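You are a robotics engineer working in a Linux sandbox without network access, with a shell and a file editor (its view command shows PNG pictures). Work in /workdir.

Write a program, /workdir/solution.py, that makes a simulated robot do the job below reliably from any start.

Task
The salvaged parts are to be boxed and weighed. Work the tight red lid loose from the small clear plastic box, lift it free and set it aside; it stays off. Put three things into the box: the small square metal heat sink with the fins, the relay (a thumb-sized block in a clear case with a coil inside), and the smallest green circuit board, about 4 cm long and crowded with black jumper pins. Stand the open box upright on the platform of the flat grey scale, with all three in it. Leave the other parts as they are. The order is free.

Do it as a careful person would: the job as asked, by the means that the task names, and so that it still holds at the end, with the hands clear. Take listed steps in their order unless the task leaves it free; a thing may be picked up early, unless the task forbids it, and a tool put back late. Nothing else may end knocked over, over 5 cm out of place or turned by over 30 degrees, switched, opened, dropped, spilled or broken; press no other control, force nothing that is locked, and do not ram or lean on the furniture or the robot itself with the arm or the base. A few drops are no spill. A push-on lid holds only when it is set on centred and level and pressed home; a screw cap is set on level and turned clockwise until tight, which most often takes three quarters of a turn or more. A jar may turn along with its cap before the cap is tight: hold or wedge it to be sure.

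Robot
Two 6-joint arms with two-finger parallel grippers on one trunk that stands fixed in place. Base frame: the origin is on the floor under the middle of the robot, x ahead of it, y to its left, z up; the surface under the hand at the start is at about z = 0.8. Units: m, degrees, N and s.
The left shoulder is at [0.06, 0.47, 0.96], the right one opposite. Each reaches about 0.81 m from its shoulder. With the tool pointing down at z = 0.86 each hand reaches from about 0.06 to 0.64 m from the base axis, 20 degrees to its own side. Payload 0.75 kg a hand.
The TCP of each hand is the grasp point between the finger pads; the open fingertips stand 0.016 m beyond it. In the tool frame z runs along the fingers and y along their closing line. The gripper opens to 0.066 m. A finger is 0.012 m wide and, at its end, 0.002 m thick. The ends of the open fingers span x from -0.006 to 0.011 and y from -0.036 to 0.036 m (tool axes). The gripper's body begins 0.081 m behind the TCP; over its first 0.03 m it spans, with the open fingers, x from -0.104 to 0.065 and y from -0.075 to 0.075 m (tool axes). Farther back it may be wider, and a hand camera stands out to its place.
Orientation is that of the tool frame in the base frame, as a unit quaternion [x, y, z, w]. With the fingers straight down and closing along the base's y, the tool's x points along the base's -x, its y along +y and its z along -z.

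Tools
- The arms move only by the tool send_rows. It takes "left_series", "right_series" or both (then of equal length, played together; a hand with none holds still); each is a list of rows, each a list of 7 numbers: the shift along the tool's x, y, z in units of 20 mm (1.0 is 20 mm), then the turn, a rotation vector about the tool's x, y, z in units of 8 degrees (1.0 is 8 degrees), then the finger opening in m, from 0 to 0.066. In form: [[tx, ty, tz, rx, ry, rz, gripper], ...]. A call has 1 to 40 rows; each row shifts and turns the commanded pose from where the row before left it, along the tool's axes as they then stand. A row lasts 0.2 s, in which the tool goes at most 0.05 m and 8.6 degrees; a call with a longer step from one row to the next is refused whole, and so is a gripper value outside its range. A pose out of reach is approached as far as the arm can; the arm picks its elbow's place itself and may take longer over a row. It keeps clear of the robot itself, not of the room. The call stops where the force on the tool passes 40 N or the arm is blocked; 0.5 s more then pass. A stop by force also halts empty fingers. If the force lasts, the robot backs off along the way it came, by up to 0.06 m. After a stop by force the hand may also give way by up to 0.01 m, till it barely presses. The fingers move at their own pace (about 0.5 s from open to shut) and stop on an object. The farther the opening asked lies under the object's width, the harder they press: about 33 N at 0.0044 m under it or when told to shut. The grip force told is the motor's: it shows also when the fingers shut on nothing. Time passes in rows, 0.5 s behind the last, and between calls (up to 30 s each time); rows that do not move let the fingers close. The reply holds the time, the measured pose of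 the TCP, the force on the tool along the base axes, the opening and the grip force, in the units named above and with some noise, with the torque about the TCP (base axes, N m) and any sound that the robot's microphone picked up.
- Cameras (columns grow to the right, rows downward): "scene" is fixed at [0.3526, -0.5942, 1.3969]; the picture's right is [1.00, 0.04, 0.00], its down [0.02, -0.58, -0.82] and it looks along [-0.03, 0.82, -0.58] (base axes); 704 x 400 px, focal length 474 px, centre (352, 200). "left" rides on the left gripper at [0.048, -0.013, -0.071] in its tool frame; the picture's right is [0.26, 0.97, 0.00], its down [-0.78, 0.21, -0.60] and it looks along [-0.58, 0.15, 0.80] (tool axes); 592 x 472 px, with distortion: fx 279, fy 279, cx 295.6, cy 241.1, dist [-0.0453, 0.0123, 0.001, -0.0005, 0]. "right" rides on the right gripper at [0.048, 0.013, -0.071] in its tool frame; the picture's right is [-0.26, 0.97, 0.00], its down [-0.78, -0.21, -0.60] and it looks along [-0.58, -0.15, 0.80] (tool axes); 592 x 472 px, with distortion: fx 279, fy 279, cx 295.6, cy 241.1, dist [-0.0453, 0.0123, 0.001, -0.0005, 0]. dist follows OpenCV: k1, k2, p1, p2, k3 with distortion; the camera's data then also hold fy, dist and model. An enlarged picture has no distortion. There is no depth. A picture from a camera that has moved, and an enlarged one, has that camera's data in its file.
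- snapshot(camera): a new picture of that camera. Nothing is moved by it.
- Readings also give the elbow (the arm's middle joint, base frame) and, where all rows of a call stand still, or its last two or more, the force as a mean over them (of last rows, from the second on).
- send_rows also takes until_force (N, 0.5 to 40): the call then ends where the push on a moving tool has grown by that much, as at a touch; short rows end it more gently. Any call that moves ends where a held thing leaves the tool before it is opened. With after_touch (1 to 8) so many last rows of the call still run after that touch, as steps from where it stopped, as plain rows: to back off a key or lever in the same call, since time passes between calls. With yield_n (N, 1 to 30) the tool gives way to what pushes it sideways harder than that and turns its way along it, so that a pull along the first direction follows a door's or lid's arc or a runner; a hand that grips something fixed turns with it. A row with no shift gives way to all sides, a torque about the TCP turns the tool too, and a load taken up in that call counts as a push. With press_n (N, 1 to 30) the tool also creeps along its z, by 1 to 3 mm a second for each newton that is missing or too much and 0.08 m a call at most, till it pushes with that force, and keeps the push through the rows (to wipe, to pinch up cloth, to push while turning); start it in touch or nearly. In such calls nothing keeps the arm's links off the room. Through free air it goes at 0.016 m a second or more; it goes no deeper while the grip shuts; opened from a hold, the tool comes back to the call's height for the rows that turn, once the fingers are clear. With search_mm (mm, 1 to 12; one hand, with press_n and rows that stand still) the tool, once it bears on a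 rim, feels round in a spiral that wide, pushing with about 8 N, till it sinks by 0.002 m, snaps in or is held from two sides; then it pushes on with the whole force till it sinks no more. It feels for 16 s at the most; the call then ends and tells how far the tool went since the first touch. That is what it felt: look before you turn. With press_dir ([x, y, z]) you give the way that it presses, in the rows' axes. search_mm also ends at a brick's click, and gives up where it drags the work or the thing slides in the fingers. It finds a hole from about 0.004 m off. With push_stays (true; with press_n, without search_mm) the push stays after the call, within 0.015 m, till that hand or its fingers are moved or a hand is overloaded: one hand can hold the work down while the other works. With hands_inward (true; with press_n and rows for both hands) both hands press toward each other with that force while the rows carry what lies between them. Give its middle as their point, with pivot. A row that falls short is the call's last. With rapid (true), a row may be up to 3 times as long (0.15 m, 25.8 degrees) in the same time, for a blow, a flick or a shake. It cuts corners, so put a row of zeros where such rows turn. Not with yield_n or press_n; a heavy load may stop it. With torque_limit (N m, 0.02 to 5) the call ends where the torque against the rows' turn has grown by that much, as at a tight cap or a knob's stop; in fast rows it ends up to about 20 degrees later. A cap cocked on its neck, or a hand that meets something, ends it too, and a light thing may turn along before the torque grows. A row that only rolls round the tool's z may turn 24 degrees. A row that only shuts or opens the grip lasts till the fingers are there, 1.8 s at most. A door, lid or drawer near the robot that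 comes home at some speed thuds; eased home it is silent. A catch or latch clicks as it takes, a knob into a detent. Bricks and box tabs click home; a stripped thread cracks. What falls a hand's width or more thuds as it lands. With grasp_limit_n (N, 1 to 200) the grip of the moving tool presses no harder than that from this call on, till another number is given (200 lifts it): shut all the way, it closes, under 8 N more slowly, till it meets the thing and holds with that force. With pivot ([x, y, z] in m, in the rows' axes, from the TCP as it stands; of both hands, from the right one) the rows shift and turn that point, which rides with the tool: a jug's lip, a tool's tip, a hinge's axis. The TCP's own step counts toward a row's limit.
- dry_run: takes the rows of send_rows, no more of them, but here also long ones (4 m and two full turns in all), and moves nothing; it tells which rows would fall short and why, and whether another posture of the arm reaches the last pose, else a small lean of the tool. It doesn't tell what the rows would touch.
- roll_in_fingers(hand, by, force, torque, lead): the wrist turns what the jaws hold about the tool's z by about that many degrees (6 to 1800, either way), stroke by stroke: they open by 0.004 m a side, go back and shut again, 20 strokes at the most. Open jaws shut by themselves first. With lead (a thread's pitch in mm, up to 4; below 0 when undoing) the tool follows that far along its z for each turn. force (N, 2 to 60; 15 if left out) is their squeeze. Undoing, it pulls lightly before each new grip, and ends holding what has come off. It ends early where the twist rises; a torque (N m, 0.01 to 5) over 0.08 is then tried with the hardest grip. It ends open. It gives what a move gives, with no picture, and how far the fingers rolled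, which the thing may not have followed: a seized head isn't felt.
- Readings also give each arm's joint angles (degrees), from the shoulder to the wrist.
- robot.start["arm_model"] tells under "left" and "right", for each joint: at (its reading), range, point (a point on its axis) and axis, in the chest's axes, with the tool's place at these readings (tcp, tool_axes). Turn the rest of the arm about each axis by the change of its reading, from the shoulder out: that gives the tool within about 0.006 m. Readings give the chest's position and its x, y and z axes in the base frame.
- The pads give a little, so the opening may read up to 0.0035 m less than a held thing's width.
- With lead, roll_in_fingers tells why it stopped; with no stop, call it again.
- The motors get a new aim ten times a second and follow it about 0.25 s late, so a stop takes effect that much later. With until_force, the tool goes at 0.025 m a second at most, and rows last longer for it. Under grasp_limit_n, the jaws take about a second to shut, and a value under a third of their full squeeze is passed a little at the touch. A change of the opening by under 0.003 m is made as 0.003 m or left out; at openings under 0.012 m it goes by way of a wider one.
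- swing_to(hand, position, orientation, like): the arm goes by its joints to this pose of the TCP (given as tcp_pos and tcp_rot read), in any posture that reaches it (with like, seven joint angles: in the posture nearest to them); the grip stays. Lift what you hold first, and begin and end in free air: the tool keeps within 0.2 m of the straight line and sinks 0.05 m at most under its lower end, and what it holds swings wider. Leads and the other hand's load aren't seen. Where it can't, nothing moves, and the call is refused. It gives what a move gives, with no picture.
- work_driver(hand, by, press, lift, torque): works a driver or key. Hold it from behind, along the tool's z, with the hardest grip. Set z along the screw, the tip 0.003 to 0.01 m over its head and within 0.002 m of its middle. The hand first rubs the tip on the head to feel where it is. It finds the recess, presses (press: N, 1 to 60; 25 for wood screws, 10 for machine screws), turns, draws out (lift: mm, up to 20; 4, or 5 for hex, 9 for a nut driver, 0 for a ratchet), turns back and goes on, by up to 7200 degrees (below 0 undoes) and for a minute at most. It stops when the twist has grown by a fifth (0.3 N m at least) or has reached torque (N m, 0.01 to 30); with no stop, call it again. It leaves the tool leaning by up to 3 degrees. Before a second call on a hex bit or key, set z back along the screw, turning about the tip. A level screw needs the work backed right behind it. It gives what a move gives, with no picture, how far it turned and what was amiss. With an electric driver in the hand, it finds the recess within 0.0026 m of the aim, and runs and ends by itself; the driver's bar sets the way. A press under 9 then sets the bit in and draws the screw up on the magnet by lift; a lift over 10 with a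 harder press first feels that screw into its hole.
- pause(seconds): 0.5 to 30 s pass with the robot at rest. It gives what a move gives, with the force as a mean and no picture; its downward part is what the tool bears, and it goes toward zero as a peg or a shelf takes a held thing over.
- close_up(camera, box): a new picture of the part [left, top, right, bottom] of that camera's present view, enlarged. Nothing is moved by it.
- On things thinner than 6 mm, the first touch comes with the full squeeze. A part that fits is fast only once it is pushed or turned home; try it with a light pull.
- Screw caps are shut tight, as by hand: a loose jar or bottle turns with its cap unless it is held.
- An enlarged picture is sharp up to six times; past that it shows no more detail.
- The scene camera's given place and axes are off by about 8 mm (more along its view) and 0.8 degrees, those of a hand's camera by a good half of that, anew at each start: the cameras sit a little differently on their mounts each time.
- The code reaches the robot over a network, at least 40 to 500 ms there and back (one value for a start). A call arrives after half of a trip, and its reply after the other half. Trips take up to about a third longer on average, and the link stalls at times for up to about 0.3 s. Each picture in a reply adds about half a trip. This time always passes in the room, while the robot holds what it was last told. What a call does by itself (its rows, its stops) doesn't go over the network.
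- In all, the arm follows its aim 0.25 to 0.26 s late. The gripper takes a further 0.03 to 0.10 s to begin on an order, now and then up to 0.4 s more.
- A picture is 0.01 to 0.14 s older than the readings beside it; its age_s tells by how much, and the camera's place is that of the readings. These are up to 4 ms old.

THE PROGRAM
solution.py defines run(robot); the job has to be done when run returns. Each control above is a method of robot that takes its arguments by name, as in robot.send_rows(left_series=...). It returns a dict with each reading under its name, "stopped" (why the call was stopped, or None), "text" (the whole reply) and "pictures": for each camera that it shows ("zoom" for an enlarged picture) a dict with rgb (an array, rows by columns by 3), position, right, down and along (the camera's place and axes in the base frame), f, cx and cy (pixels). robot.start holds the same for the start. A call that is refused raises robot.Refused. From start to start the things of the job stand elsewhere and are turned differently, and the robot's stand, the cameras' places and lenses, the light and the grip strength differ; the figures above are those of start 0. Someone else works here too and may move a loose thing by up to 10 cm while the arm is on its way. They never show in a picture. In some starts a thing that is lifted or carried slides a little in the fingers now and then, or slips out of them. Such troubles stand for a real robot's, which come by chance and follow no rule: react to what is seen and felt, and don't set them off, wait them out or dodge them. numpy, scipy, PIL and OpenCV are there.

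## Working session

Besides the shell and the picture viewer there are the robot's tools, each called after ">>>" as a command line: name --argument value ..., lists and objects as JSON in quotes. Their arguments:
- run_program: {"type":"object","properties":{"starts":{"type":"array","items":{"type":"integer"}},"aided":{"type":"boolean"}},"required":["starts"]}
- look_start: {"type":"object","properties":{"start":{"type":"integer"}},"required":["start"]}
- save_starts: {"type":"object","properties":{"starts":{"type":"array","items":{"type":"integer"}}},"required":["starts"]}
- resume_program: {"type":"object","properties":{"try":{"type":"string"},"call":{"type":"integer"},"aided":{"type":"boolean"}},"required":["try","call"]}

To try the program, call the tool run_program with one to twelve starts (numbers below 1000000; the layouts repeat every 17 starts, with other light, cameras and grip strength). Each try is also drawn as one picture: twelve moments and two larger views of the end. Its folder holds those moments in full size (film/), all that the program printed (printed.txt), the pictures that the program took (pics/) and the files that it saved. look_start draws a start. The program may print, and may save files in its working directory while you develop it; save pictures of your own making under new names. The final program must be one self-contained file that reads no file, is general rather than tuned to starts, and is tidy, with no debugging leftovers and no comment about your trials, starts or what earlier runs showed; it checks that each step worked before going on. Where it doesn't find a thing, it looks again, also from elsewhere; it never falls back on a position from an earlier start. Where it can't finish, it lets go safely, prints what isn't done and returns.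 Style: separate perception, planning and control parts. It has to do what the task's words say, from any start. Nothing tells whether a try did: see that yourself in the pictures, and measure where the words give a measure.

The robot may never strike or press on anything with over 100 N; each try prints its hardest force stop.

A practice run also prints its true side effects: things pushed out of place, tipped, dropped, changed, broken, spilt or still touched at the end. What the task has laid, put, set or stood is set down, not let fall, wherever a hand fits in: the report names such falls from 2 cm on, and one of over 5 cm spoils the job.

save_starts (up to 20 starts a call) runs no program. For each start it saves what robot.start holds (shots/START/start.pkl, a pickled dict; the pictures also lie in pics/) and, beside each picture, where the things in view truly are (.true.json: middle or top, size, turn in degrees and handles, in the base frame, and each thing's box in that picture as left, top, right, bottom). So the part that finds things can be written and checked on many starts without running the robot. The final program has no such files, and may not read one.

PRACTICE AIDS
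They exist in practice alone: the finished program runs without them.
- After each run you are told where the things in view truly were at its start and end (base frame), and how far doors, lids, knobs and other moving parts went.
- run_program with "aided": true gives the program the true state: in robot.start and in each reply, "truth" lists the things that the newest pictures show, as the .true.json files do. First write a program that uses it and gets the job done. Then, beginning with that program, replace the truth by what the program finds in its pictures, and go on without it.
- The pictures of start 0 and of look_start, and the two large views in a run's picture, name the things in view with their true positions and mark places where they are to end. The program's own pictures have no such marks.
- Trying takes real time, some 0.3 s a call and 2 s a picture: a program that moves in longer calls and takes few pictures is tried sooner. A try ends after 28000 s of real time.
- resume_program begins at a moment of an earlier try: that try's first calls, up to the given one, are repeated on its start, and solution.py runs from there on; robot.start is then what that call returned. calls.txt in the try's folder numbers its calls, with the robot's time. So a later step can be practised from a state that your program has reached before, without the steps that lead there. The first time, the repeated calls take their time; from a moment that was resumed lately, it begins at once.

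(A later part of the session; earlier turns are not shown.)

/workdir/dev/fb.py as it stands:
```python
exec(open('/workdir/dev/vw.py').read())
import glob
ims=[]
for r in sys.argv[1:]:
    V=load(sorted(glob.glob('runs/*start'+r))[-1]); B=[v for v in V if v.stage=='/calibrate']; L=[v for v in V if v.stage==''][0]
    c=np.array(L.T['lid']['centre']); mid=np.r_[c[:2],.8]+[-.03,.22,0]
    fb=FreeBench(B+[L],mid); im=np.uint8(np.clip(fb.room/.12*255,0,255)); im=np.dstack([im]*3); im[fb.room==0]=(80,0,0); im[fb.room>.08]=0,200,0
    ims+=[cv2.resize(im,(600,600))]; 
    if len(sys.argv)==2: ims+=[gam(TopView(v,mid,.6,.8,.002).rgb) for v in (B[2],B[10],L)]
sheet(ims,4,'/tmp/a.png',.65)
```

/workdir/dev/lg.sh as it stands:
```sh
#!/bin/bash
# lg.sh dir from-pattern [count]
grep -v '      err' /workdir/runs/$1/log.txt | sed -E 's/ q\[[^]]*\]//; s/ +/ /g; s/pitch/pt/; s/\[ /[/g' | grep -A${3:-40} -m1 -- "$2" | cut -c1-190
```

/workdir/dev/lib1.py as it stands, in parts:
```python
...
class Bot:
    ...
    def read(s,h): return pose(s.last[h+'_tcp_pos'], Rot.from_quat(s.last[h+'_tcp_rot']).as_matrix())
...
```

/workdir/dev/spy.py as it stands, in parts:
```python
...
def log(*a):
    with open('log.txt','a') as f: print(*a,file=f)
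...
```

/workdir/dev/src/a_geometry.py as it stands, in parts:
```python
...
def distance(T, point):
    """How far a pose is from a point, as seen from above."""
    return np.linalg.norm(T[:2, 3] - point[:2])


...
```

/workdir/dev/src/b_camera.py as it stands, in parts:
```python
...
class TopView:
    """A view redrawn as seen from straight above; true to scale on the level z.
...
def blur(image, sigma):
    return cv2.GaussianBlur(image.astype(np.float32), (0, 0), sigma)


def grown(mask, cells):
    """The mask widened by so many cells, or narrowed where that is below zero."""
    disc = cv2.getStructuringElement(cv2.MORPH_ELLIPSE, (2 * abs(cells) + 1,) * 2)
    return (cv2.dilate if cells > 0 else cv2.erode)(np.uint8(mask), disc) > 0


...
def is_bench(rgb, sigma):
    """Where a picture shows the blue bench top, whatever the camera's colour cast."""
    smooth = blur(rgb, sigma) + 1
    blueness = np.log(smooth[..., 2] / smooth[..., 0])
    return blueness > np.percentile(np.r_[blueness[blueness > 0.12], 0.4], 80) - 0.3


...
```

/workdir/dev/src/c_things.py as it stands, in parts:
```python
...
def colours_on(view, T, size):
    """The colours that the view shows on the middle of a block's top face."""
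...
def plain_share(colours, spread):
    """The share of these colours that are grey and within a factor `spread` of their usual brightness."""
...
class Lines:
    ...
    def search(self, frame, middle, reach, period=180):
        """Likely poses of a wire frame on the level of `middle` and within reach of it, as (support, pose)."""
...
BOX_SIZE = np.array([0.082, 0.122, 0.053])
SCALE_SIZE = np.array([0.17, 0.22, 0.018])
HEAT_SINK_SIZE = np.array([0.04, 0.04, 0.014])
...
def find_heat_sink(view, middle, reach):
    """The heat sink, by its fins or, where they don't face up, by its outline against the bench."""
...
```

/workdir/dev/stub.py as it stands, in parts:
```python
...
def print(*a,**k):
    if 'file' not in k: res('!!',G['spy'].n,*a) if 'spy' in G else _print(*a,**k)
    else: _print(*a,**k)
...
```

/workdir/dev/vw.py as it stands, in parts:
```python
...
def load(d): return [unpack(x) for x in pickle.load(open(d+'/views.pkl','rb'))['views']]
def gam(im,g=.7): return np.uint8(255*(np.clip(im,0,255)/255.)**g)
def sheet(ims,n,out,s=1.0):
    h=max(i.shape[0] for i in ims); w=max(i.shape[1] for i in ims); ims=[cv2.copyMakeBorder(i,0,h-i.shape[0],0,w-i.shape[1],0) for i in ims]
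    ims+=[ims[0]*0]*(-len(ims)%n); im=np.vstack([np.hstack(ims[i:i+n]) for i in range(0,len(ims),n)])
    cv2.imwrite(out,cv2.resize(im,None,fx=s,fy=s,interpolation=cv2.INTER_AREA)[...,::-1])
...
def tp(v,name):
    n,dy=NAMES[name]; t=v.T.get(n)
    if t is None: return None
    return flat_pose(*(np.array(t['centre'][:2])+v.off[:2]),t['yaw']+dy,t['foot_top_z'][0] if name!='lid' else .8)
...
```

View /workdir/runs/036_start206/film.png

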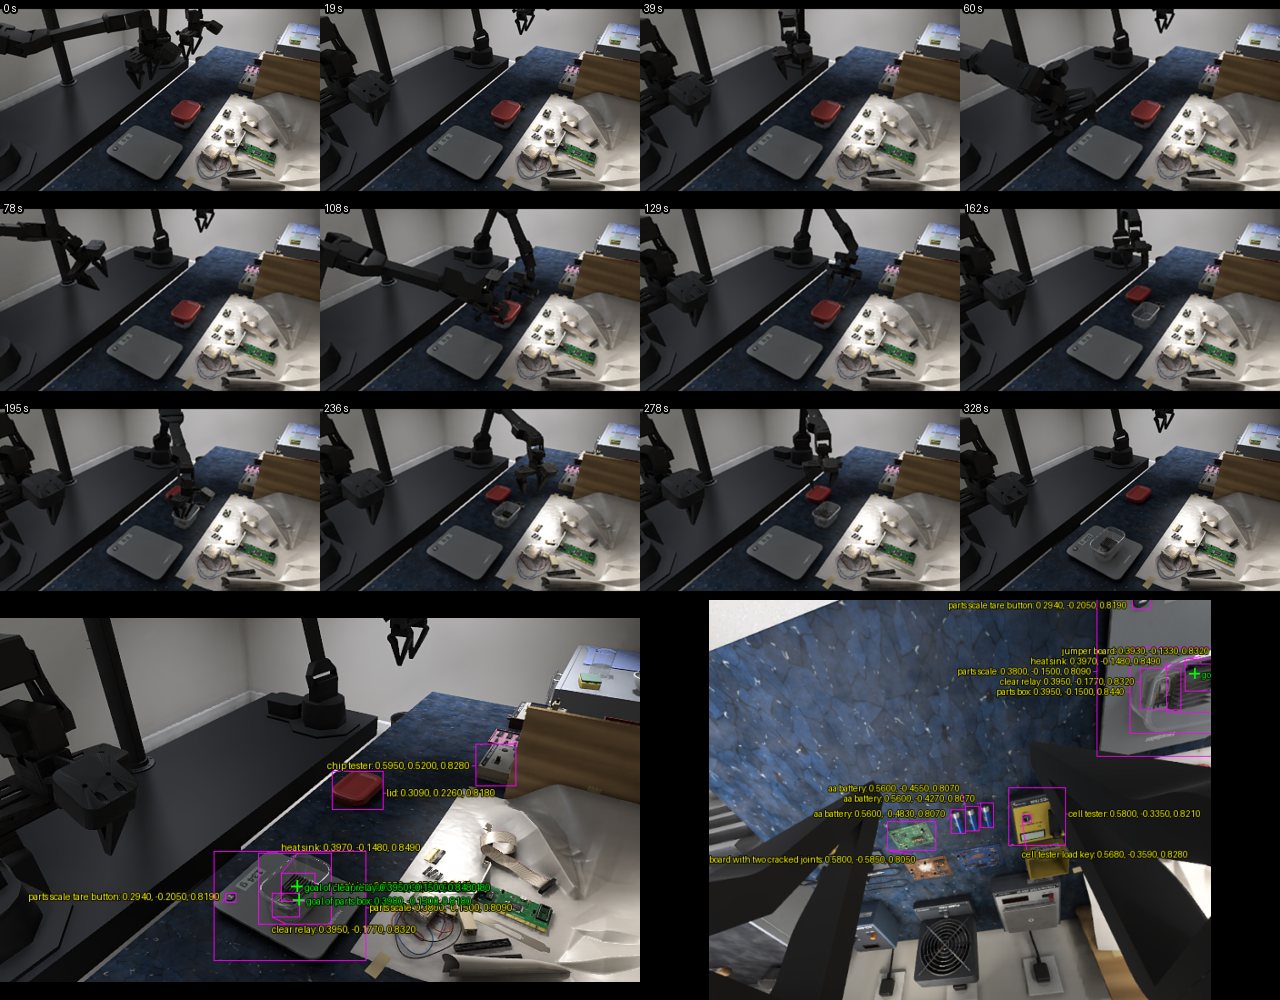

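>>> run_program --starts '[209,210,211,212,213,214,215,216]' --aided true

```text
start 209: the program ran to its end; ended at 171 s after 88 calls; force stops 0; side effects: none; picture: runs/037_start209/film.png
truly, at the start (base frame, m): parts box middle [0.47, 0.08, 0.826], turned -90.0 degrees; heat sink middle [0.403, 0.288, 0.807], turned -16.0 degrees; jumper board middle [0.583, 0.205, 0.811], turned -70.0 degrees; clear relay middle [0.648, 0.092, 0.812], turned -83.0 degrees; parts scale pan top [0.448, -0.15, 0.818], turned -90.0 degrees; parts scale middle [0.43, -0.15, 0.809], turned -90.0 degrees; parts scale tare button middle [0.344, -0.205, 0.819], slid to -0.0 (shut 0.0, open 0.002); lid middle [0.47, 0.08, 0.851], turned -90.0 degrees; tin signal modulator middle [0.628, -0.043, 0.813], turned -98.0 degrees; red wire middle [0.631, -0.067, 0.803]; 20-pin memory chip marked 006 middle [0.604, 0.051, 0.805], turned -102.0 degrees; orange wire middle [0.639, -0.066, 0.805]; blue wire middle [0.64, -0.081, 0.804]; 20-pin memory chip marked 005 middle [0.614, 0.05, 0.805], turned -112.0 degrees; black wire middle [0.651, -0.072, 0.807]; black wire middle [0.652, -0.084, 0.808]
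truly, at the end (base frame, m): parts box middle [0.471, 0.081, 0.826], turned -92.0 degrees; heat sink middle [0.403, 0.288, 0.807], turned -16.0 degrees; jumper board middle [0.583, 0.205, 0.811], turned -70.0 degrees; clear relay middle [0.648, 0.092, 0.812], turned -83.0 degrees; parts scale pan top [0.448, -0.15, 0.818], turned -90.0 degrees; parts scale tare button middle [0.344, -0.205, 0.819], slid to -0.0 (shut 0.0, open 0.002); cell contact slider middle [0.6, -0.309, 0.839], slid to 0.0 (shut 0.0, open 0.007); cell tester load key middle [0.618, -0.359, 0.828], slid to -0.0 (shut 0.0, open 0.002); parts scale middle [0.43, -0.15, 0.809], turned -90.0 degrees; aa battery middle [0.61, -0.427, 0.807], turned 0.0 degrees; aa battery middle [0.61, -0.455, 0.807], turned 0.0 degrees; aa battery middle [0.61, -0.483, 0.807], turned 0.0 degrees; cell tester middle [0.63, -0.335, 0.821], turned -90.0 degrees; lid middle [0.47, 0.081, 0.853], turned -92.0 degrees; board with two cracked joints middle [0.63, -0.585, 0.805], turned -86.0 degrees
truly, parts that move: parts scale tare button slides from 0 (shut) to 2 (open) mm: -0 at the start, -0 to -0 on the way, -0 at the end; cell contact slider slides from 0 (shut) to 7 (open) mm: 0 at the start, 0 to 0 on the way, 0 at the end; cell tester load key slides from 0 (shut) to 2 (open) mm: -0 at the start, -0 to -0 on the way, -0 at the end; chip tester power switch slides from 0 (shut) to 12 (open) mm: 0 at the start, 0 to 0 on the way, 0 at the end; chip tester test key slides from 0 (shut) to 2 (open) mm: -0 at the start, -0 to -0 on the way, -0 at the end; test socket lid turns from 0 (shut) to 105 (open) degrees: -0 at the start, -0 to -0 on the way, -0 at the end

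start 210: the program ran to its end; ended at 312 s after 153 calls; force stops 0; side effects: none; picture: runs/037_start210/film.png
truly, at the start (base frame, m): parts box middle [0.42, 0.13, 0.826], turned -90.0 degrees; heat sink middle [0.476, 0.286, 0.807], turned -134.0 degrees; jumper board middle [0.554, 0.245, 0.811], turned 166.0 degrees; clear relay middle [0.598, 0.142, 0.812], turned -83.0 degrees; parts scale pan top [0.398, -0.1, 0.818], turned -90.0 degrees; parts scale middle [0.38, -0.1, 0.809], turned -90.0 degrees; parts scale tare button middle [0.294, -0.155, 0.819], slid to -0.0 (shut 0.0, open 0.002); lid middle [0.42, 0.13, 0.851], turned -90.0 degrees; tin signal modulator middle [0.578, 0.007, 0.813], turned -98.0 degrees; 20-pin memory chip marked 006 middle [0.554, 0.1, 0.805], turned -102.0 degrees; red wire middle [0.581, -0.017, 0.803]; 20-pin memory chip marked 005 middle [0.564, 0.099, 0.805], turned -112.0 degrees; orange wire middle [0.589, -0.016, 0.805]; blue wire middle [0.59, -0.031, 0.804]; 16-pin memory chip middle [0.578, 0.096, 0.805], turned -98.0 degrees; edge connector adapter middle [0.55, 0.151, 0.804], turned -95.0 degrees
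truly, at the end (base frame, m): parts box middle [0.397, -0.095, 0.844], turned -167.0 degrees; heat sink middle [0.402, -0.097, 0.849], turned -164.0 degrees; jumper board middle [0.414, -0.088, 0.832], turned 108.0 degrees; clear relay middle [0.375, -0.102, 0.832], turned -165.0 degrees; parts scale pan top [0.398, -0.1, 0.818], turned -90.0 degrees; lid middle [0.334, 0.289, 0.818], turned -91.0 degrees; aa battery middle [0.56, -0.405, 0.807], turned 0.0 degrees; aa battery middle [0.56, -0.433, 0.807], turned 0.0 degrees; chip tester power switch middle [0.567, 0.544, 0.845], slid to 0.0 (shut 0.0, open 0.012); aa battery middle [0.56, -0.377, 0.807], turned 0.0 degrees; cell contact slider middle [0.55, -0.259, 0.839], slid to 0.0 (shut 0.0, open 0.007); cell tester load key middle [0.568, -0.309, 0.828], slid to -0.0 (shut 0.0, open 0.002); parts scale tare button middle [0.294, -0.155, 0.819], slid to -0.0 (shut 0.0, open 0.002); cell tester middle [0.58, -0.285, 0.821], turned -90.0 degrees; chip tester test key middle [0.568, 0.612, 0.84], slid to -0.0 (shut 0.0, open 0.002); board with two cracked joints middle [0.58, -0.535, 0.805], turned -86.0 degrees
truly, parts that move: parts scale tare button slides from 0 (shut) to 2 (open) mm: -0 at the start, -0 to -0 on the way, -0 at the end; cell tester load key slides from 0 (shut) to 2 (open) mm: -0 at the start, -0 to -0 on the way, -0 at the end; cell contact slider slides from 0 (shut) to 7 (open) mm: 0 at the start, 0 to 0 on the way, 0 at the end; chip tester power switch slides from 0 (shut) to 12 (open) mm: 0 at the start, 0 to 0 on the way, 0 at the end; chip tester test key slides from 0 (shut) to 2 (open) mm: -0 at the start, -0 to -0 on the way, -0 at the end; test socket lid turns from 0 (shut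) to 105 (open) degrees: -0 at the start, -0 to -0 on the way, -0 at the end

start 211: the program ran to its end; ended at 331 s after 178 calls; force stops 0; side effects: none; picture: runs/037_start211/film.png
truly, at the start (base frame, m): parts box middle [0.47, 0.08, 0.826], turned -90.0 degrees; heat sink middle [0.487, 0.32, 0.807], turned -131.0 degrees; jumper board middle [0.595, 0.212, 0.811], turned -119.0 degrees; clear relay middle [0.648, 0.092, 0.812], turned -83.0 degrees; parts scale pan top [0.448, -0.15, 0.818], turned -90.0 degrees; lid middle [0.47, 0.08, 0.851], turned -90.0 degrees; parts scale tare button middle [0.344, -0.205, 0.819], slid to -0.0 (shut 0.0, open 0.002); parts scale middle [0.43, -0.15, 0.809], turned -90.0 degrees; 20-pin memory chip marked 006 middle [0.604, 0.051, 0.805], turned -102.0 degrees; 20-pin memory chip marked 005 middle [0.614, 0.05, 0.805], turned -112.0 degrees; tin signal modulator middle [0.628, -0.043, 0.813], turned -98.0 degrees; edge connector adapter middle [0.6, 0.102, 0.804], turned -95.0 degrees; red wire middle [0.631, -0.067, 0.803]; 16-pin memory chip middle [0.628, 0.046, 0.805], turned -98.0 degrees; orange wire middle [0.639, -0.066, 0.805]; blue wire middle [0.64, -0.081, 0.804]
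truly, at the end (base frame, m): parts box middle [0.449, -0.151, 0.844], turned -95.0 degrees; heat sink middle [0.452, -0.148, 0.849], turned -92.0 degrees; jumper board middle [0.451, -0.136, 0.832], turned -90.0 degrees; clear relay middle [0.449, -0.178, 0.832], turned -88.0 degrees; parts scale pan top [0.448, -0.15, 0.818], turned -90.0 degrees; lid middle [0.382, 0.238, 0.818], turned -92.0 degrees; parts scale tare button middle [0.344, -0.205, 0.819], slid to -0.0 (shut 0.0, open 0.002); cell contact slider middle [0.6, -0.309, 0.839], slid to 0.0 (shut 0.0, open 0.007); cell tester load key middle [0.618, -0.359, 0.828], slid to -0.0 (shut 0.0, open 0.002); parts scale middle [0.43, -0.15, 0.809], turned -90.0 degrees; aa battery middle [0.61, -0.427, 0.807], turned 0.0 degrees; aa battery middle [0.61, -0.455, 0.807], turned 0.0 degrees; aa battery middle [0.61, -0.483, 0.807], turned 0.0 degrees; cell tester middle [0.63, -0.335, 0.821], turned -90.0 degrees; board with two cracked joints middle [0.63, -0.585, 0.805], turned -86.0 degrees
truly, parts that move: parts scale tare button slides from 0 (shut) to 2 (open) mm: -0 at the start, -0 to -0 on the way, -0 at the end; cell contact slider slides from 0 (shut) to 7 (open) mm: 0 at the start, 0 to 0 on the way, 0 at the end; cell tester load key slides from 0 (shut) to 2 (open) mm: -0 at the start, -0 to -0 on the way, -0 at the end; chip tester power switch slides from 0 (shut) to 12 (open) mm: 0 at the start, 0 to 0 on the way, 0 at the end; chip tester test key slides from 0 (shut) to 2 (open) mm: -0 at the start, -0 to -0 on the way, -0 at the end; test socket lid turns from 0 (shut) to 105 (open) degrees: -0 at the start, -0 to -0 on the way, -0 at the end

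start 212: the program ran to its end; ended at 324 s after 162 calls; force stops 0; side effects: none; picture: runs/037_start212/film.png
truly, at the start (base frame, m): parts box middle [0.42, 0.03, 0.826], turned -90.0 degrees; heat sink middle [0.335, 0.219, 0.807], turned -47.0 degrees; jumper board middle [0.542, 0.16, 0.811], turned 102.0 degrees; clear relay middle [0.598, 0.042, 0.812], turned -83.0 degrees; parts scale pan top [0.398, -0.2, 0.818], turned -90.0 degrees; lid middle [0.42, 0.03, 0.851], turned -90.0 degrees; parts scale middle [0.38, -0.2, 0.809], turned -90.0 degrees; parts scale tare button middle [0.294, -0.255, 0.819], slid to -0.0 (shut 0.0, open 0.002); edge connector adapter middle [0.55, 0.051, 0.804], turned -95.0 degrees; printer port bracket middle [0.627, 0.128, 0.813], turned -82.0 degrees; 20-pin memory chip marked 006 middle [0.554, 0.0, 0.805], turned -102.0 degrees; tin signal modulator middle [0.578, -0.093, 0.813], turned -98.0 degrees; 20-pin memory chip marked 005 middle [0.564, -0.001, 0.805], turned -112.0 degrees; 16-pin memory chip middle [0.578, -0.004, 0.805], turned -98.0 degrees; red wire middle [0.581, -0.117, 0.803]; orange wire middle [0.589, -0.116, 0.805]
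truly, at the end (base frame, m): parts box middle [0.398, -0.203, 0.844], turned -89.0 degrees; heat sink middle [0.397, -0.202, 0.849], turned 1.0 degrees; jumper board middle [0.393, -0.184, 0.832], turned 178.0 degrees; clear relay middle [0.397, -0.229, 0.832], turned -90.0 degrees; parts scale pan top [0.398, -0.2, 0.818], turned -90.0 degrees; lid middle [0.401, 0.332, 0.818], turned -93.0 degrees; parts scale tare button middle [0.294, -0.255, 0.819], slid to -0.0 (shut 0.0, open 0.002); cell contact slider middle [0.55, -0.359, 0.839], slid to 0.0 (shut 0.0, open 0.007); parts scale middle [0.38, -0.2, 0.809], turned -90.0 degrees; cell tester load key middle [0.568, -0.409, 0.828], slid to -0.0 (shut 0.0, open 0.002); aa battery middle [0.56, -0.477, 0.807], turned 0.0 degrees; cell tester middle [0.58, -0.385, 0.821], turned -90.0 degrees; aa battery middle [0.56, -0.505, 0.807], turned 0.0 degrees; test socket lid middle [0.613, 0.506, 0.853], turned to -0.0 degrees (shut 0.0, open 105.0); aa battery middle [0.56, -0.533, 0.807], turned 0.0 degrees; chip tester middle [0.595, 0.47, 0.828], turned -90.0 degrees
truly, parts that move: parts scale tare button slides from 0 (shut) to 2 (open) mm: -0 at the start, -0 to -0 on the way, -0 at the end; test socket lid turns from 0 (shut) to 105 (open) degrees: -0 at the start, -0 to -0 on the way, -0 at the end; cell contact slider slides from 0 (shut) to 7 (open) mm: 0 at the start, 0 to 0 on the way, 0 at the end; cell tester load key slides from 0 (shut) to 2 (open) mm: -0 at the start, -0 to -0 on the way, -0 at the end; chip tester power switch slides from 0 (shut) to 12 (open) mm: 0 at the start, 0 to 0 on the way, 0 at the end; chip tester test key slides from 0 (shut) to 2 (open) mm: -0 at the start, -0 to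 -0 on the way, -0 at the end

start 213: the program ran to its end; ended at 352 s after 159 calls; force stops 0; side effects: none; picture: runs/037_start213/film.png
truly, at the start (base frame, m): parts box middle [0.42, 0.13, 0.826], turned -90.0 degrees; heat sink middle [0.343, 0.358, 0.807], turned -147.0 degrees; jumper board middle [0.552, 0.216, 0.811], turned 103.0 degrees; clear relay middle [0.598, 0.142, 0.812], turned -83.0 degrees; parts scale pan top [0.398, -0.1, 0.818], turned -90.0 degrees; parts scale tare button middle [0.294, -0.155, 0.819], slid to -0.0 (shut 0.0, open 0.002); parts scale middle [0.38, -0.1, 0.809], turned -90.0 degrees; lid middle [0.42, 0.13, 0.851], turned -90.0 degrees; tin signal modulator middle [0.578, 0.007, 0.813], turned -98.0 degrees; 20-pin memory chip marked 006 middle [0.554, 0.101, 0.805], turned -102.0 degrees; red wire middle [0.581, -0.017, 0.803]; orange wire middle [0.589, -0.016, 0.805]; 20-pin memory chip marked 005 middle [0.564, 0.1, 0.805], turned -112.0 degrees; blue wire middle [0.59, -0.031, 0.804]; black wire middle [0.601, -0.022, 0.807]; black wire middle [0.602, -0.034, 0.808]
truly, at the end (base frame, m): parts box middle [0.396, -0.099, 0.844], turned -168.0 degrees; heat sink middle [0.397, -0.099, 0.849], turned -164.0 degrees; jumper board middle [0.412, -0.091, 0.832], turned 104.0 degrees; clear relay middle [0.37, -0.105, 0.832], turned -168.0 degrees; parts scale pan top [0.398, -0.1, 0.818], turned -90.0 degrees; lid middle [0.416, 0.455, 0.818], turned -78.0 degrees; chip tester power switch middle [0.567, 0.544, 0.845], slid to 0.0 (shut 0.0, open 0.012); aa battery middle [0.56, -0.433, 0.807], turned 0.0 degrees; aa battery middle [0.56, -0.405, 0.807], turned 0.0 degrees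; aa battery middle [0.56, -0.377, 0.807], turned 0.0 degrees; cell contact slider middle [0.55, -0.259, 0.839], slid to 0.0 (shut 0.0, open 0.007); cell tester load key middle [0.568, -0.309, 0.828], slid to -0.0 (shut 0.0, open 0.002); parts scale tare button middle [0.294, -0.155, 0.819], slid to -0.0 (shut 0.0, open 0.002); chip tester test key middle [0.568, 0.612, 0.84], slid to -0.0 (shut 0.0, open 0.002); cell tester middle [0.58, -0.285, 0.821], turned -90.0 degrees; board with two cracked joints middle [0.58, -0.535, 0.805], turned -86.0 degrees
truly, parts that move: parts scale tare button slides from 0 (shut) to 2 (open) mm: -0 at the start, -0 to -0 on the way, -0 at the end; cell contact slider slides from 0 (shut) to 7 (open) mm: 0 at the start, 0 to 0 on the way, 0 at the end; cell tester load key slides from 0 (shut) to 2 (open) mm: -0 at the start, -0 to -0 on the way, -0 at the end; chip tester power switch slides from 0 (shut) to 12 (open) mm: 0 at the start, 0 to 0 on the way, 0 at the end; test socket lid turns from 0 (shut) to 105 (open) degrees: -0 at the start, -0 to -0 on the way, -0 at the end; chip tester test key slides from 0 (shut) to 2 (open) mm: -0 at the start, -0 to -0 on the way, -0 at the end

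start 214: the program ran to its end; ended at 343 s after 161 calls; force stops 0; side effects: none; picture: runs/037_start214/film.png
truly, at the start (base frame, m): parts box middle [0.42, 0.08, 0.826], turned -90.0 degrees; heat sink middle [0.405, 0.228, 0.807], turned 146.0 degrees; jumper board middle [0.557, 0.192, 0.811], turned 10.0 degrees; clear relay middle [0.598, 0.092, 0.812], turned -83.0 degrees; parts scale pan top [0.398, -0.15, 0.818], turned -90.0 degrees; lid middle [0.42, 0.08, 0.851], turned -90.0 degrees; parts scale middle [0.38, -0.15, 0.809], turned -90.0 degrees; parts scale tare button middle [0.294, -0.205, 0.819], slid to -0.0 (shut 0.0, open 0.002); edge connector adapter middle [0.55, 0.102, 0.804], turned -95.0 degrees; tin signal modulator middle [0.578, -0.043, 0.813], turned -98.0 degrees; red wire middle [0.581, -0.067, 0.803]; orange wire middle [0.589, -0.066, 0.805]; blue wire middle [0.59, -0.081, 0.804]; 20-pin memory chip marked 006 middle [0.554, 0.051, 0.805], turned -102.0 degrees; black wire middle [0.601, -0.072, 0.807]; black wire middle [0.602, -0.084, 0.808]
truly, at the end (base frame, m): parts box middle [0.396, -0.154, 0.844], turned -92.0 degrees; heat sink middle [0.398, -0.154, 0.849], turned -180.0 degrees; jumper board middle [0.396, -0.133, 0.832], turned 4.0 degrees; clear relay middle [0.393, -0.178, 0.832], turned -88.0 degrees; parts scale pan top [0.398, -0.15, 0.818], turned -90.0 degrees; lid middle [0.32, 0.342, 0.818], turned -123.0 degrees; parts scale tare button middle [0.294, -0.205, 0.819], slid to -0.0 (shut 0.0, open 0.002); cell contact slider middle [0.55, -0.309, 0.839], slid to 0.0 (shut 0.0, open 0.007); chip tester power switch middle [0.567, 0.494, 0.845], slid to 0.0 (shut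 0.0, open 0.012); cell tester load key middle [0.568, -0.359, 0.828], slid to -0.0 (shut 0.0, open 0.002); aa battery middle [0.56, -0.427, 0.807], turned 0.0 degrees; aa battery middle [0.56, -0.455, 0.807], turned 0.0 degrees; aa battery middle [0.56, -0.483, 0.807], turned 0.0 degrees; chip tester test key middle [0.568, 0.562, 0.84], slid to -0.0 (shut 0.0, open 0.002); cell tester middle [0.58, -0.335, 0.821], turned -90.0 degrees; parts scale middle [0.38, -0.15, 0.809], turned -90.0 degrees
truly, parts that move: parts scale tare button slides from 0 (shut) to 2 (open) mm: -0 at the start, -0 to -0 on the way, -0 at the end; chip tester power switch slides from 0 (shut) to 12 (open) mm: 0 at the start, 0 to 0 on the way, 0 at the end; chip tester test key slides from 0 (shut) to 2 (open) mm: -0 at the start, -0 to -0 on the way, -0 at the end; cell contact slider slides from 0 (shut) to 7 (open) mm: 0 at the start, 0 to 0 on the way, 0 at the end; test socket lid turns from 0 (shut) to 105 (open) degrees: -0 at the start, -0 to -0 on the way, -0 at the end; cell tester load key slides from 0 (shut) to 2 (open) mm: -0 at the start, -0 to -0 on the way, -0 at the end

start 215: the program ran to its end; ended at 177 s after 89 calls; force stops 0; side effects: none; picture: runs/037_start215/film.png
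truly, at the start (base frame, m): parts box middle [0.47, 0.13, 0.826], turned -90.0 degrees; heat sink middle [0.444, 0.362, 0.807], turned 55.0 degrees; jumper board middle [0.599, 0.253, 0.811], turned 120.0 degrees; clear relay middle [0.648, 0.142, 0.812], turned -83.0 degrees; parts scale pan top [0.448, -0.1, 0.818], turned -90.0 degrees; parts scale tare button middle [0.344, -0.155, 0.819], slid to -0.0 (shut 0.0, open 0.002); parts scale middle [0.43, -0.1, 0.809], turned -90.0 degrees; lid middle [0.47, 0.13, 0.851], turned -90.0 degrees; edge connector adapter middle [0.6, 0.152, 0.804], turned -95.0 degrees; 20-pin memory chip marked 006 middle [0.604, 0.101, 0.805], turned -102.0 degrees; tin signal modulator middle [0.628, 0.007, 0.813], turned -98.0 degrees; red wire middle [0.631, -0.017, 0.803]; 20-pin memory chip marked 005 middle [0.614, 0.1, 0.805], turned -112.0 degrees; orange wire middle [0.639, -0.016, 0.805]; blue wire middle [0.64, -0.031, 0.804]; 16-pin memory chip middle [0.628, 0.096, 0.805], turned -98.0 degrees
truly, at the end (base frame, m): parts box middle [0.467, 0.126, 0.826], turned -92.0 degrees; heat sink middle [0.444, 0.362, 0.807], turned 55.0 degrees; jumper board middle [0.599, 0.253, 0.811], turned 120.0 degrees; clear relay middle [0.648, 0.142, 0.812], turned -83.0 degrees; parts scale pan top [0.448, -0.1, 0.818], turned -90.0 degrees; parts scale tare button middle [0.344, -0.155, 0.819], slid to -0.0 (shut 0.0, open 0.002); chip tester power switch middle [0.617, 0.544, 0.845], slid to 0.0 (shut 0.0, open 0.012); aa battery middle [0.61, -0.405, 0.807], turned 0.0 degrees; aa battery middle [0.61, -0.433, 0.807], turned 0.0 degrees; lid middle [0.467, 0.126, 0.853], turned -93.0 degrees; aa battery middle [0.61, -0.377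, 0.807], turned 0.0 degrees; cell contact slider middle [0.6, -0.259, 0.839], slid to 0.0 (shut 0.0, open 0.007); cell tester load key middle [0.618, -0.309, 0.828], slid to -0.0 (shut 0.0, open 0.002); chip tester test key middle [0.618, 0.612, 0.84], slid to -0.0 (shut 0.0, open 0.002); cell tester middle [0.63, -0.285, 0.821], turned -90.0 degrees; board with two cracked joints middle [0.63, -0.535, 0.805], turned -86.0 degrees
truly, parts that move: parts scale tare button slides from 0 (shut) to 2 (open) mm: -0 at the start, -0 to -0 on the way, -0 at the end; cell contact slider slides from 0 (shut) to 7 (open) mm: 0 at the start, 0 to 0 on the way, 0 at the end; chip tester power switch slides from 0 (shut) to 12 (open) mm: 0 at the start, 0 to 0 on the way, 0 at the end; chip tester test key slides from 0 (shut) to 2 (open) mm: -0 at the start, -0 to -0 on the way, -0 at the end; test socket lid turns from 0 (shut) to 105 (open) degrees: -0 at the start, -0 to -0 on the way, -0 at the end; cell tester load key slides from 0 (shut) to 2 (open) mm: -0 at the start, -0 to -0 on the way, -0 at the end

start 216: the program ran to its end; ended at 489 s after 224 calls; force stops 0; side effects: none; picture: runs/037_start216/film.png
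truly, at the start (base frame, m): parts box middle [0.47, 0.13, 0.826], turned -90.0 degrees; heat sink middle [0.401, 0.382, 0.807], turned 166.0 degrees; jumper board middle [0.617, 0.232, 0.811], turned -104.0 degrees; clear relay middle [0.648, 0.142, 0.812], turned -83.0 degrees; parts scale pan top [0.448, -0.1, 0.818], turned -90.0 degrees; parts scale tare button middle [0.344, -0.155, 0.819], slid to -0.0 (shut 0.0, open 0.002); parts scale middle [0.43, -0.1, 0.809], turned -90.0 degrees; lid middle [0.47, 0.13, 0.851], turned -90.0 degrees; tin signal modulator middle [0.628, 0.007, 0.813], turned -98.0 degrees; red wire middle [0.631, -0.017, 0.803]; orange wire middle [0.639, -0.016, 0.805]; blue wire middle [0.64, -0.031, 0.804]; 20-pin memory chip marked 006 middle [0.604, 0.1, 0.805], turned -102.0 degrees; cell contact slider middle [0.6, -0.259, 0.839], slid to 0.0 (shut 0.0, open 0.007); black wire middle [0.651, -0.022, 0.807]; black wire middle [0.652, -0.034, 0.808]
truly, at the end (base frame, m): parts box middle [0.444, -0.1, 0.844], turned -93.0 degrees; heat sink middle [0.45, -0.095, 0.849], turned 179.0 degrees; jumper board middle [0.442, -0.085, 0.832], turned -89.0 degrees; clear relay middle [0.444, -0.127, 0.832], turned -90.0 degrees; parts scale pan top [0.448, -0.1, 0.818], turned -90.0 degrees; lid middle [0.361, 0.266, 0.818], turned -167.0 degrees; parts scale tare button middle [0.344, -0.155, 0.819], slid to -0.0 (shut 0.0, open 0.002); aa battery middle [0.61, -0.433, 0.807], turned 0.0 degrees; aa battery middle [0.61, -0.405, 0.807], turned 0.0 degrees; aa battery middle [0.61, -0.377, 0.807], turned 0.0 degrees; cell contact slider middle [0.6, -0.259, 0.839], slid to 0.0 (shut 0.0, open 0.007); cell tester load key middle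 [0.618, -0.309, 0.828], slid to -0.0 (shut 0.0, open 0.002); cell tester middle [0.63, -0.285, 0.821], turned -90.0 degrees; board with two cracked joints middle [0.63, -0.535, 0.805], turned -86.0 degrees; parts scale middle [0.43, -0.1, 0.809], turned -90.0 degrees; solder reel middle [0.595, -0.635, 0.812], turned -82.0 degrees
truly, parts that move: parts scale tare button slides from 0 (shut) to 2 (open) mm: -0 at the start, -0 to -0 on the way, -0 at the end; cell contact slider slides from 0 (shut) to 7 (open) mm: 0 at the start, 0 to 0 on the way, 0 at the end; cell tester load key slides from 0 (shut) to 2 (open) mm: -0 at the start, -0 to -0 on the way, -0 at the end; chip tester power switch slides from 0 (shut) to 12 (open) mm: 0 at the start, 0 to 0 on the way, 0 at the end; test socket lid turns from 0 (shut) to 105 (open) degrees: -0 at the start, -0 to -0 on the way, -0 at the end; eraser drawer slides from 0 (shut) to 100 (open) mm: 0 at the start, 0 to 0 on the way, 0 at the end; chip tester test key slides from 0 (shut) to 2 (open) mm: -0 at the start, -0 to -0 on the way, -0 at the end; sprung cell contact slides from 0 (shut) to 4 (open) mm: -0 at the start, -0 to -0 on the way, -0 at the end
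```

```bash
cd /workdir && python3 dev/sum.py 'runs/037*'
```

```text
037_start209   61 lid cannot be taken to a free place. | 65 lid cannot be taken to a free place. | 69 lid cannot be taken to a free place. | 73 lid cannot be taken to a free place. | 77 lid cannot be taken to a free place. | 81 lid cannot be taken to a free place. | 85 lid cannot be taken to a free place. | 88 Not done: the box is not open, filled or weighed.
037_start210 boxE1.09 {'lower_into_box:circuit board': 5} 
037_start211 heat E1.07 relayT0.79  v30 circuit board DOUBT 0.00 best -0.00 d[-17.4 -70.2] | 99 circuit board seems to have been moved.
037_start212 heat E1.09 {'weigh': 4} fall lid 14
037_start213 boxE1.07 heat E1.08  
037_start214 boxE1.09  
037_start215   62 lid cannot be taken to a free place. | 66 lid cannot be taken to a free place. | 70 lid cannot be taken to a free place. | 74 lid cannot be taken to a free place. | 78 lid cannot be taken to a free place. | 82 lid cannot be taken to a free place. | 86 lid cannot be taken to a free place. | 89 Not done: the box is not open, filled or weighed.
037_start216 boxE1.05 relayE1.06  184 heat sink is not to be seen.
```

```bash
cd /workdir && python3 dev/fb.py 209 215 216 213 212 214 210 211; dev/lg.sh 037_start216 'box_part:heat' 200 | grep ' v[0-9]' | cut -c1-110
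```

```text
 v34 heat sink not 0.67/1.00 [691.8 111.2 800. ] y172 t0 h14 d[294.2 -267.5]
 v35 heat sink not 0.63/1.00 [626.4 93.5 800. ] y121 t0 h14 d[228.8 -285.2]
 v36 heat sink not 
 v37 heat sink not 0.53/1.00 [665.4 255.9 800. ] y4 t0 h14 d[267.9 -122.8]
 v38 heat sink not 0.57/1.00 [473.7 102.6 800. ] y90 t0 h14 d[76.2 -276.1]
 v39 heat sink not 0.57/1.00 [533.7 191.5 800. ] y180 t0 h14 d[136.2 -187.2]
 v40 heat sink not 
 v41 heat sink not 
 v42 heat sink not 
 v43 heat sink SEEN 1.22/1.00 [399. 378.7 800. ] y166 t0 h14 d[1.4 -0. ]
 v44 heat sink not 
 v45 heat sink not 
 v46 heat sink not 
 v47 heat sink not 0.64/1.00 [406.5 141.8 800. ] y-0 t0 h14 d[9. -236.9]
 v48 heat sink not 
 v49 heat sink not 0.80/1.00 [692.1 552.9 800. ] y2 t0 h14 d[294.5 174.2]
 v50 heat sink not 
 v51 heat sink not 
 v52 heat sink not 0.64/1.00 [491.3 -208.6 800. ] y95 t0 h14 d[93.8 -587.4]
 v53 heat sink not 
 v54 heat sink not 0.79/1.00 [562.1 591.7 800. ] y176 t0 h14 d[164.5 213. ]
 v55 heat sink not 
 v56 heat sink not 0.53/1.00 [418.1 -10.1 800. ] y95 t0 h14 d[20.5 -388.9]
 v57 heat sink not 0.49/1.00 [421.9 473.8 800. ] y30 t0 h14 d[24.3 95.1]
 v58 heat sink not 0.65/1.00 [681. -60.4 800. ] y144 t0 h14 d[283.4 -439.1]
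 v59 heat sink not 0.85/1.00 [594.7 614.6 800. ] y-2 t0 h14 d[197.1 235.9]
 v60 heat sink not 0.52/1.00 [334.6 -94.7 800. ] y2 t0 h14 d[-62.9 -473.4]
 v61 heat sink not 0.50/1.00 [402.9 662.4 800. ] y78 t0 h14 d[5.4 283.7]
 v62 heat sink not 
 v63 heat sink not 
 v64 heat sink not 0.78/1.00 [561.4 -267.6 800. ] y-3 t0 h14 d[163.9 -646.3]
 v65 heat sink not 
 v66 heat sink not 
 v67 heat sink SEEN 1.16/1.00 [398.4 378.4 800. ] y166 t0 h14 d[0.9 -0.3]
 v68 heat sink STAYS 1.17 best 1.17 d[0.9 -0.3]
 v69 box STAYS 1.09 best 1.09 d[0.6 0.5]
 v70 box SEEN 1.18/1.00 [465.7 129.3 800. ] y-3 t0 h53 d[0.1 0.6]
 v71 heat sink not 
 v71 heat sink not 
 v71 scale SEEN 1.15/1.00 [427. -100.8 800. ] y-89 t0 h18 d[0.4 2.5]
 v72 scale SEEN 1.39/1.00 [426.1 -102.1 800. ] y-89 t0 h18 d[-0.5 1.1]
 v73 box SEEN 1.17/1.00 [465.9 129. 800. ] y-3 t0 h53 d[0.3 0.3]
 v74 box STAYS 0.97 best 0.97 d[0.3 0.3]
 v75 box SEEN 1.05/0.85 [439.9 -101.9 818. ] y-4 t0 h53 d[-0.7 1.4]
```

View /tmp/a.png

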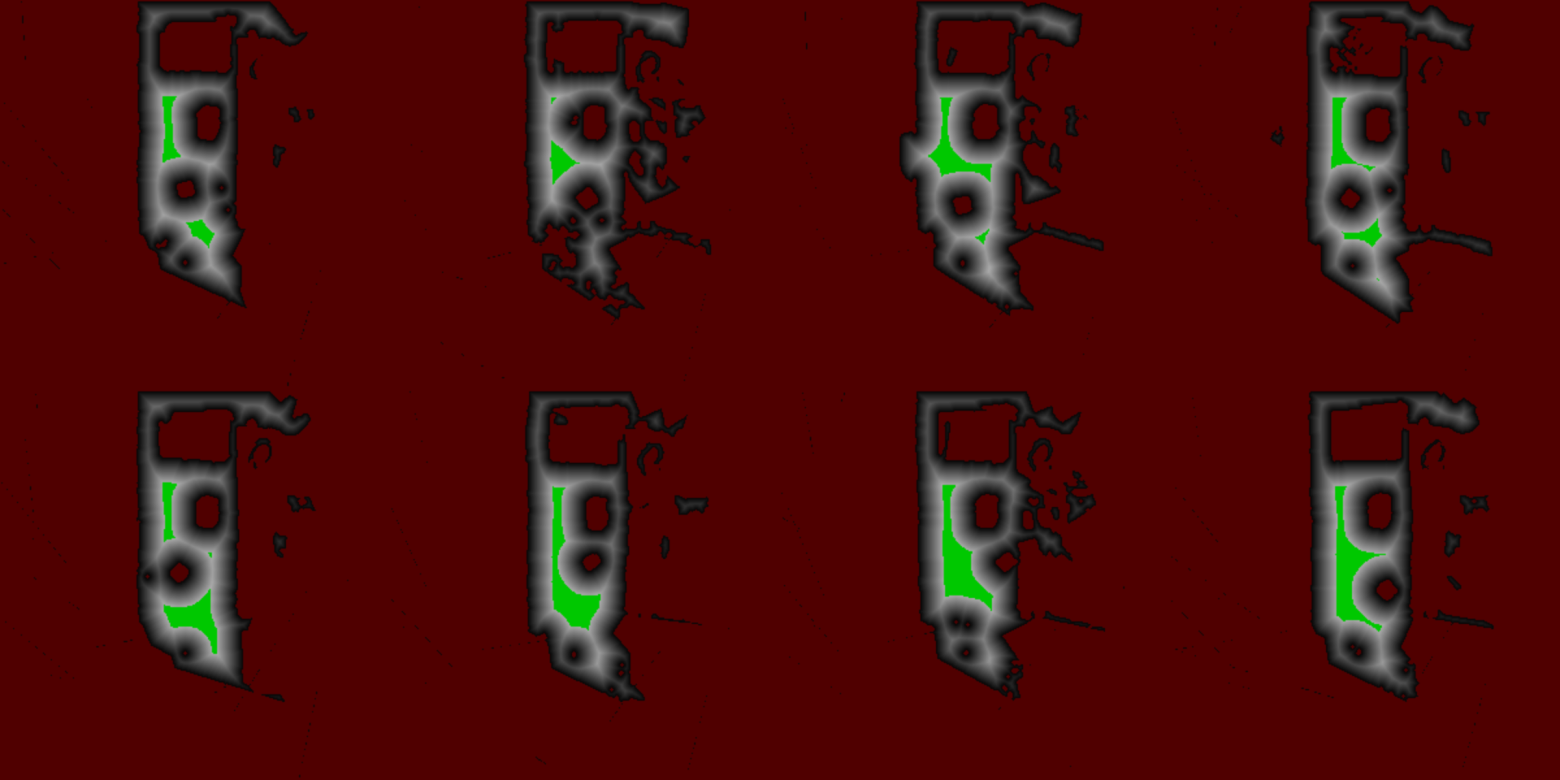

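```bash
cd /workdir && cat > dev/fb2.py <<'E'
exec(open('/workdir/dev/vw.py').read())
import glob
ims=[]
for r in sys.argv[1:]:
    V=load(sorted(glob.glob('runs/*start'+r))[-1]); L=[v for v in V if v.stage==''][0]
    c=np.array(L.T['lid']['centre']); mid=np.r_[c[:2],.8]+[-.03,.22,0]
    t=TopView(L,mid,.3,.8,.0015); t4=TopView(L,mid,.6,.8,.004); sm=blur(t4.rgb,1)+1; b=np.log(sm[...,2]/sm[...,0]); print(r,np.percentile(b[b>.12],[50,80]))
    m=cv2.resize(np.uint8(is_bench(t4.rgb,1))[75:225,75:225],(400,400),interpolation=0)>0
    im=gam(t.rgb); im[grown(m,1)&~m]=255,255,0; ims.append(im)
V=load('runs/037_start216'); ims+=[cv2.resize(gam(V[i].rgb),(502,400))[:,50:450] for i in (43,44,71)]
sheet(ims,4,'/tmp/a.png',1)
E
python3 dev/fb2.py 209 215 213 210 214
```

```text
209 [0.4336 0.5445]
215 [0.2466 0.357 ]
213 [0.3881 0.4932]
210 [0.3086 0.408 ]
214 [0.37   0.4777]
```

View /tmp/a.png

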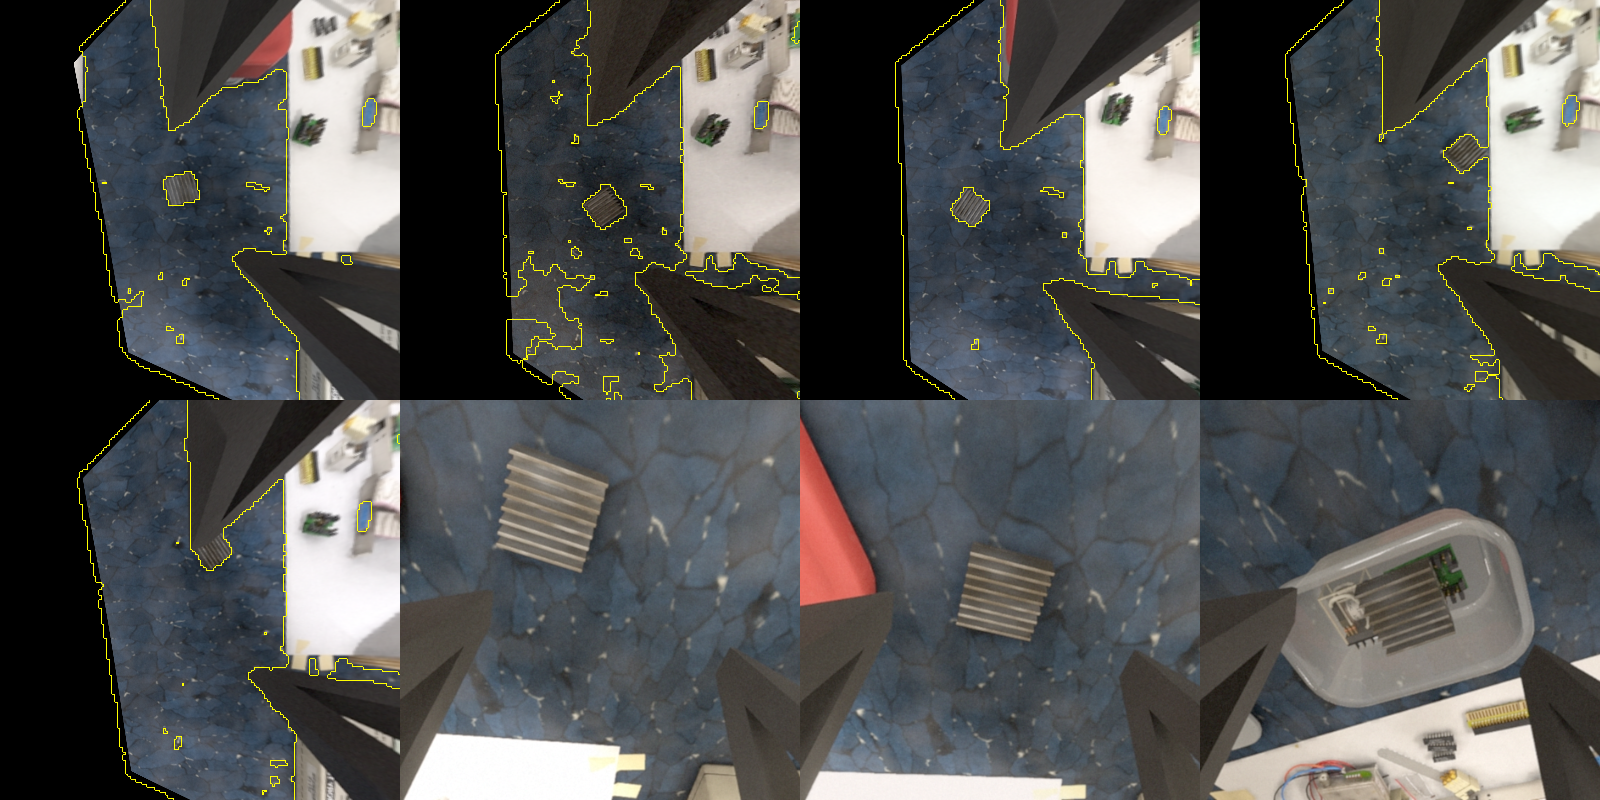

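```bash
cd /workdir && cat > dev/e24.py <<'E'
exec(open('/workdir/dev/vw.py').read())
import glob,re
for r in sorted(glob.glob('runs/03[5-7]*')):
    V=load(r); o=r[-8:]
    for name,size,pat,sp in(('heat sink',HEAT_SINK_SIZE,'heat',2.0),('box',BOX_SIZE,'find:box|confirm:box',1.35),('scale',SCALE_SIZE,'find:scale',1.3)):
        R=[];S=[]
        for v in V:
            T=tp(v,name)
            if T is None or not re.search(pat,v.stage) or (name=='heat sink' and 'lower' in v.stage): continue
            c=colours_on(v,T,size)
            if len(c)<300 and name!='box' or len(c)<30: continue
            R.append(np.percentile(c.max(1)/c.min(1),90 if name=='heat sink' else 60)); S.append(plain_share(c,sp))
        if R: o+=' | %s tint %.2f share %.2f'%(name[:4],max(R),min(S))
    L=[v for v in V if v.stage==''][0]; T=tp(L,'heat sink'); c=np.array(L.T['lid']['centre']); mid=np.r_[c[:2],.8]+[-.03,.22,0]; t=time.time()
    f=max(find_heat_sink(L,mid,.18),key=lambda s:s.clarity,default=None)
    print(o,'| hint',f and '%.2f %.0f'%(f.clarity,1000*distance(f.pose,T[:3,3])),'%.1fs'%(time.time()-t),flush=True)
E
python3 dev/e24.py
```

```text
start114 | heat tint 1.27 share 1.00 | box tint 1.04 share 0.67 | scal tint 1.02 share 0.97 | hint 1.06 1 1.5s
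start116 | heat tint 1.22 share 1.00 | box tint 1.07 share 0.72 | scal tint 1.03 share 0.96 | hint 1.02 6 1.6s
start200 | heat tint 1.28 share 0.89 | box tint 1.10 share 0.67 | scal tint 1.03 share 0.96 | hint 0.91 3 1.4s
start201 | heat tint 1.26 share 1.00 | box tint 1.10 share 0.73 | scal tint 1.04 share 0.98 | hint 0.86 8 1.5s
start202 | heat tint 1.39 share 0.90 | box tint 1.10 share 0.73 | scal tint 1.09 share 0.98 | hint 0.86 6 1.5s
start203 | hint 0.96 3 1.4s
start201 | heat tint 1.24 share 1.00 | box tint 1.10 share 0.70 | scal tint 1.04 share 0.98 | hint 0.85 6 1.6s
start202 | heat tint 1.38 share 0.91 | box tint 1.11 share 0.70 | scal tint 1.09 share 0.98 | hint 0.84 2 1.5s
start203 | heat tint 1.26 share 0.96 | box tint 1.09 share 0.68 | scal tint 1.06 share 0.95 | hint 0.98 5 1.3s
start204 | heat tint 1.31 share 0.97 | box tint 1.06 share 0.70 | scal tint 1.07 share 0.98 | hint 0.95 7 1.3s
start205 | heat tint 1.22 share 0.92 | box tint 1.12 share 0.71 | scal tint 1.05 share 0.97 | hint 0.88 3 1.3s
start206 | heat tint 1.34 share 0.96 | box tint 1.09 share 0.69 | scal tint 1.03 share 0.98 | hint None 1.4s
start207 | heat tint 1.15 share 0.96 | box tint 1.15 share 0.68 | scal tint 1.07 share 0.96 | hint 0.95 4 1.5s
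start208 | heat tint 1.32 share 0.93 | box tint 1.11 share 0.71 | scal tint 1.12 share 0.99 | hint 0.99 3 1.7s
start209 | hint 1.05 2 1.4s
start210 | heat tint 1.41 share 0.81 | box tint 1.14 share 0.70 | scal tint 1.13 share 0.96 | hint 0.96 0 1.5s
start211 | heat tint 1.49 share 0.68 | box tint 1.15 share 0.65 | scal tint 1.15 share 0.96 | hint 0.88 3 1.7s
start212 | heat tint 1.23 share 0.97 | box tint 1.09 share 0.72 | scal tint 1.04 share 0.95 | hint 1.01 2 1.4s
start213 | heat tint 1.30 share 0.97 | box tint 1.06 share 0.69 | scal tint 1.02 share 0.95 | hint 1.02 3 1.5s
start214 | heat tint 1.34 share 0.98 | box tint 1.08 share 0.70 | scal tint 1.04 share 0.96 | hint None 1.3s
start215 | hint None 1.3s
start216 | heat tint 1.53 share 0.58 | box tint 1.17 share 0.66 | scal tint 1.17 share 0.97 | hint 0.42 61 1.7s
```

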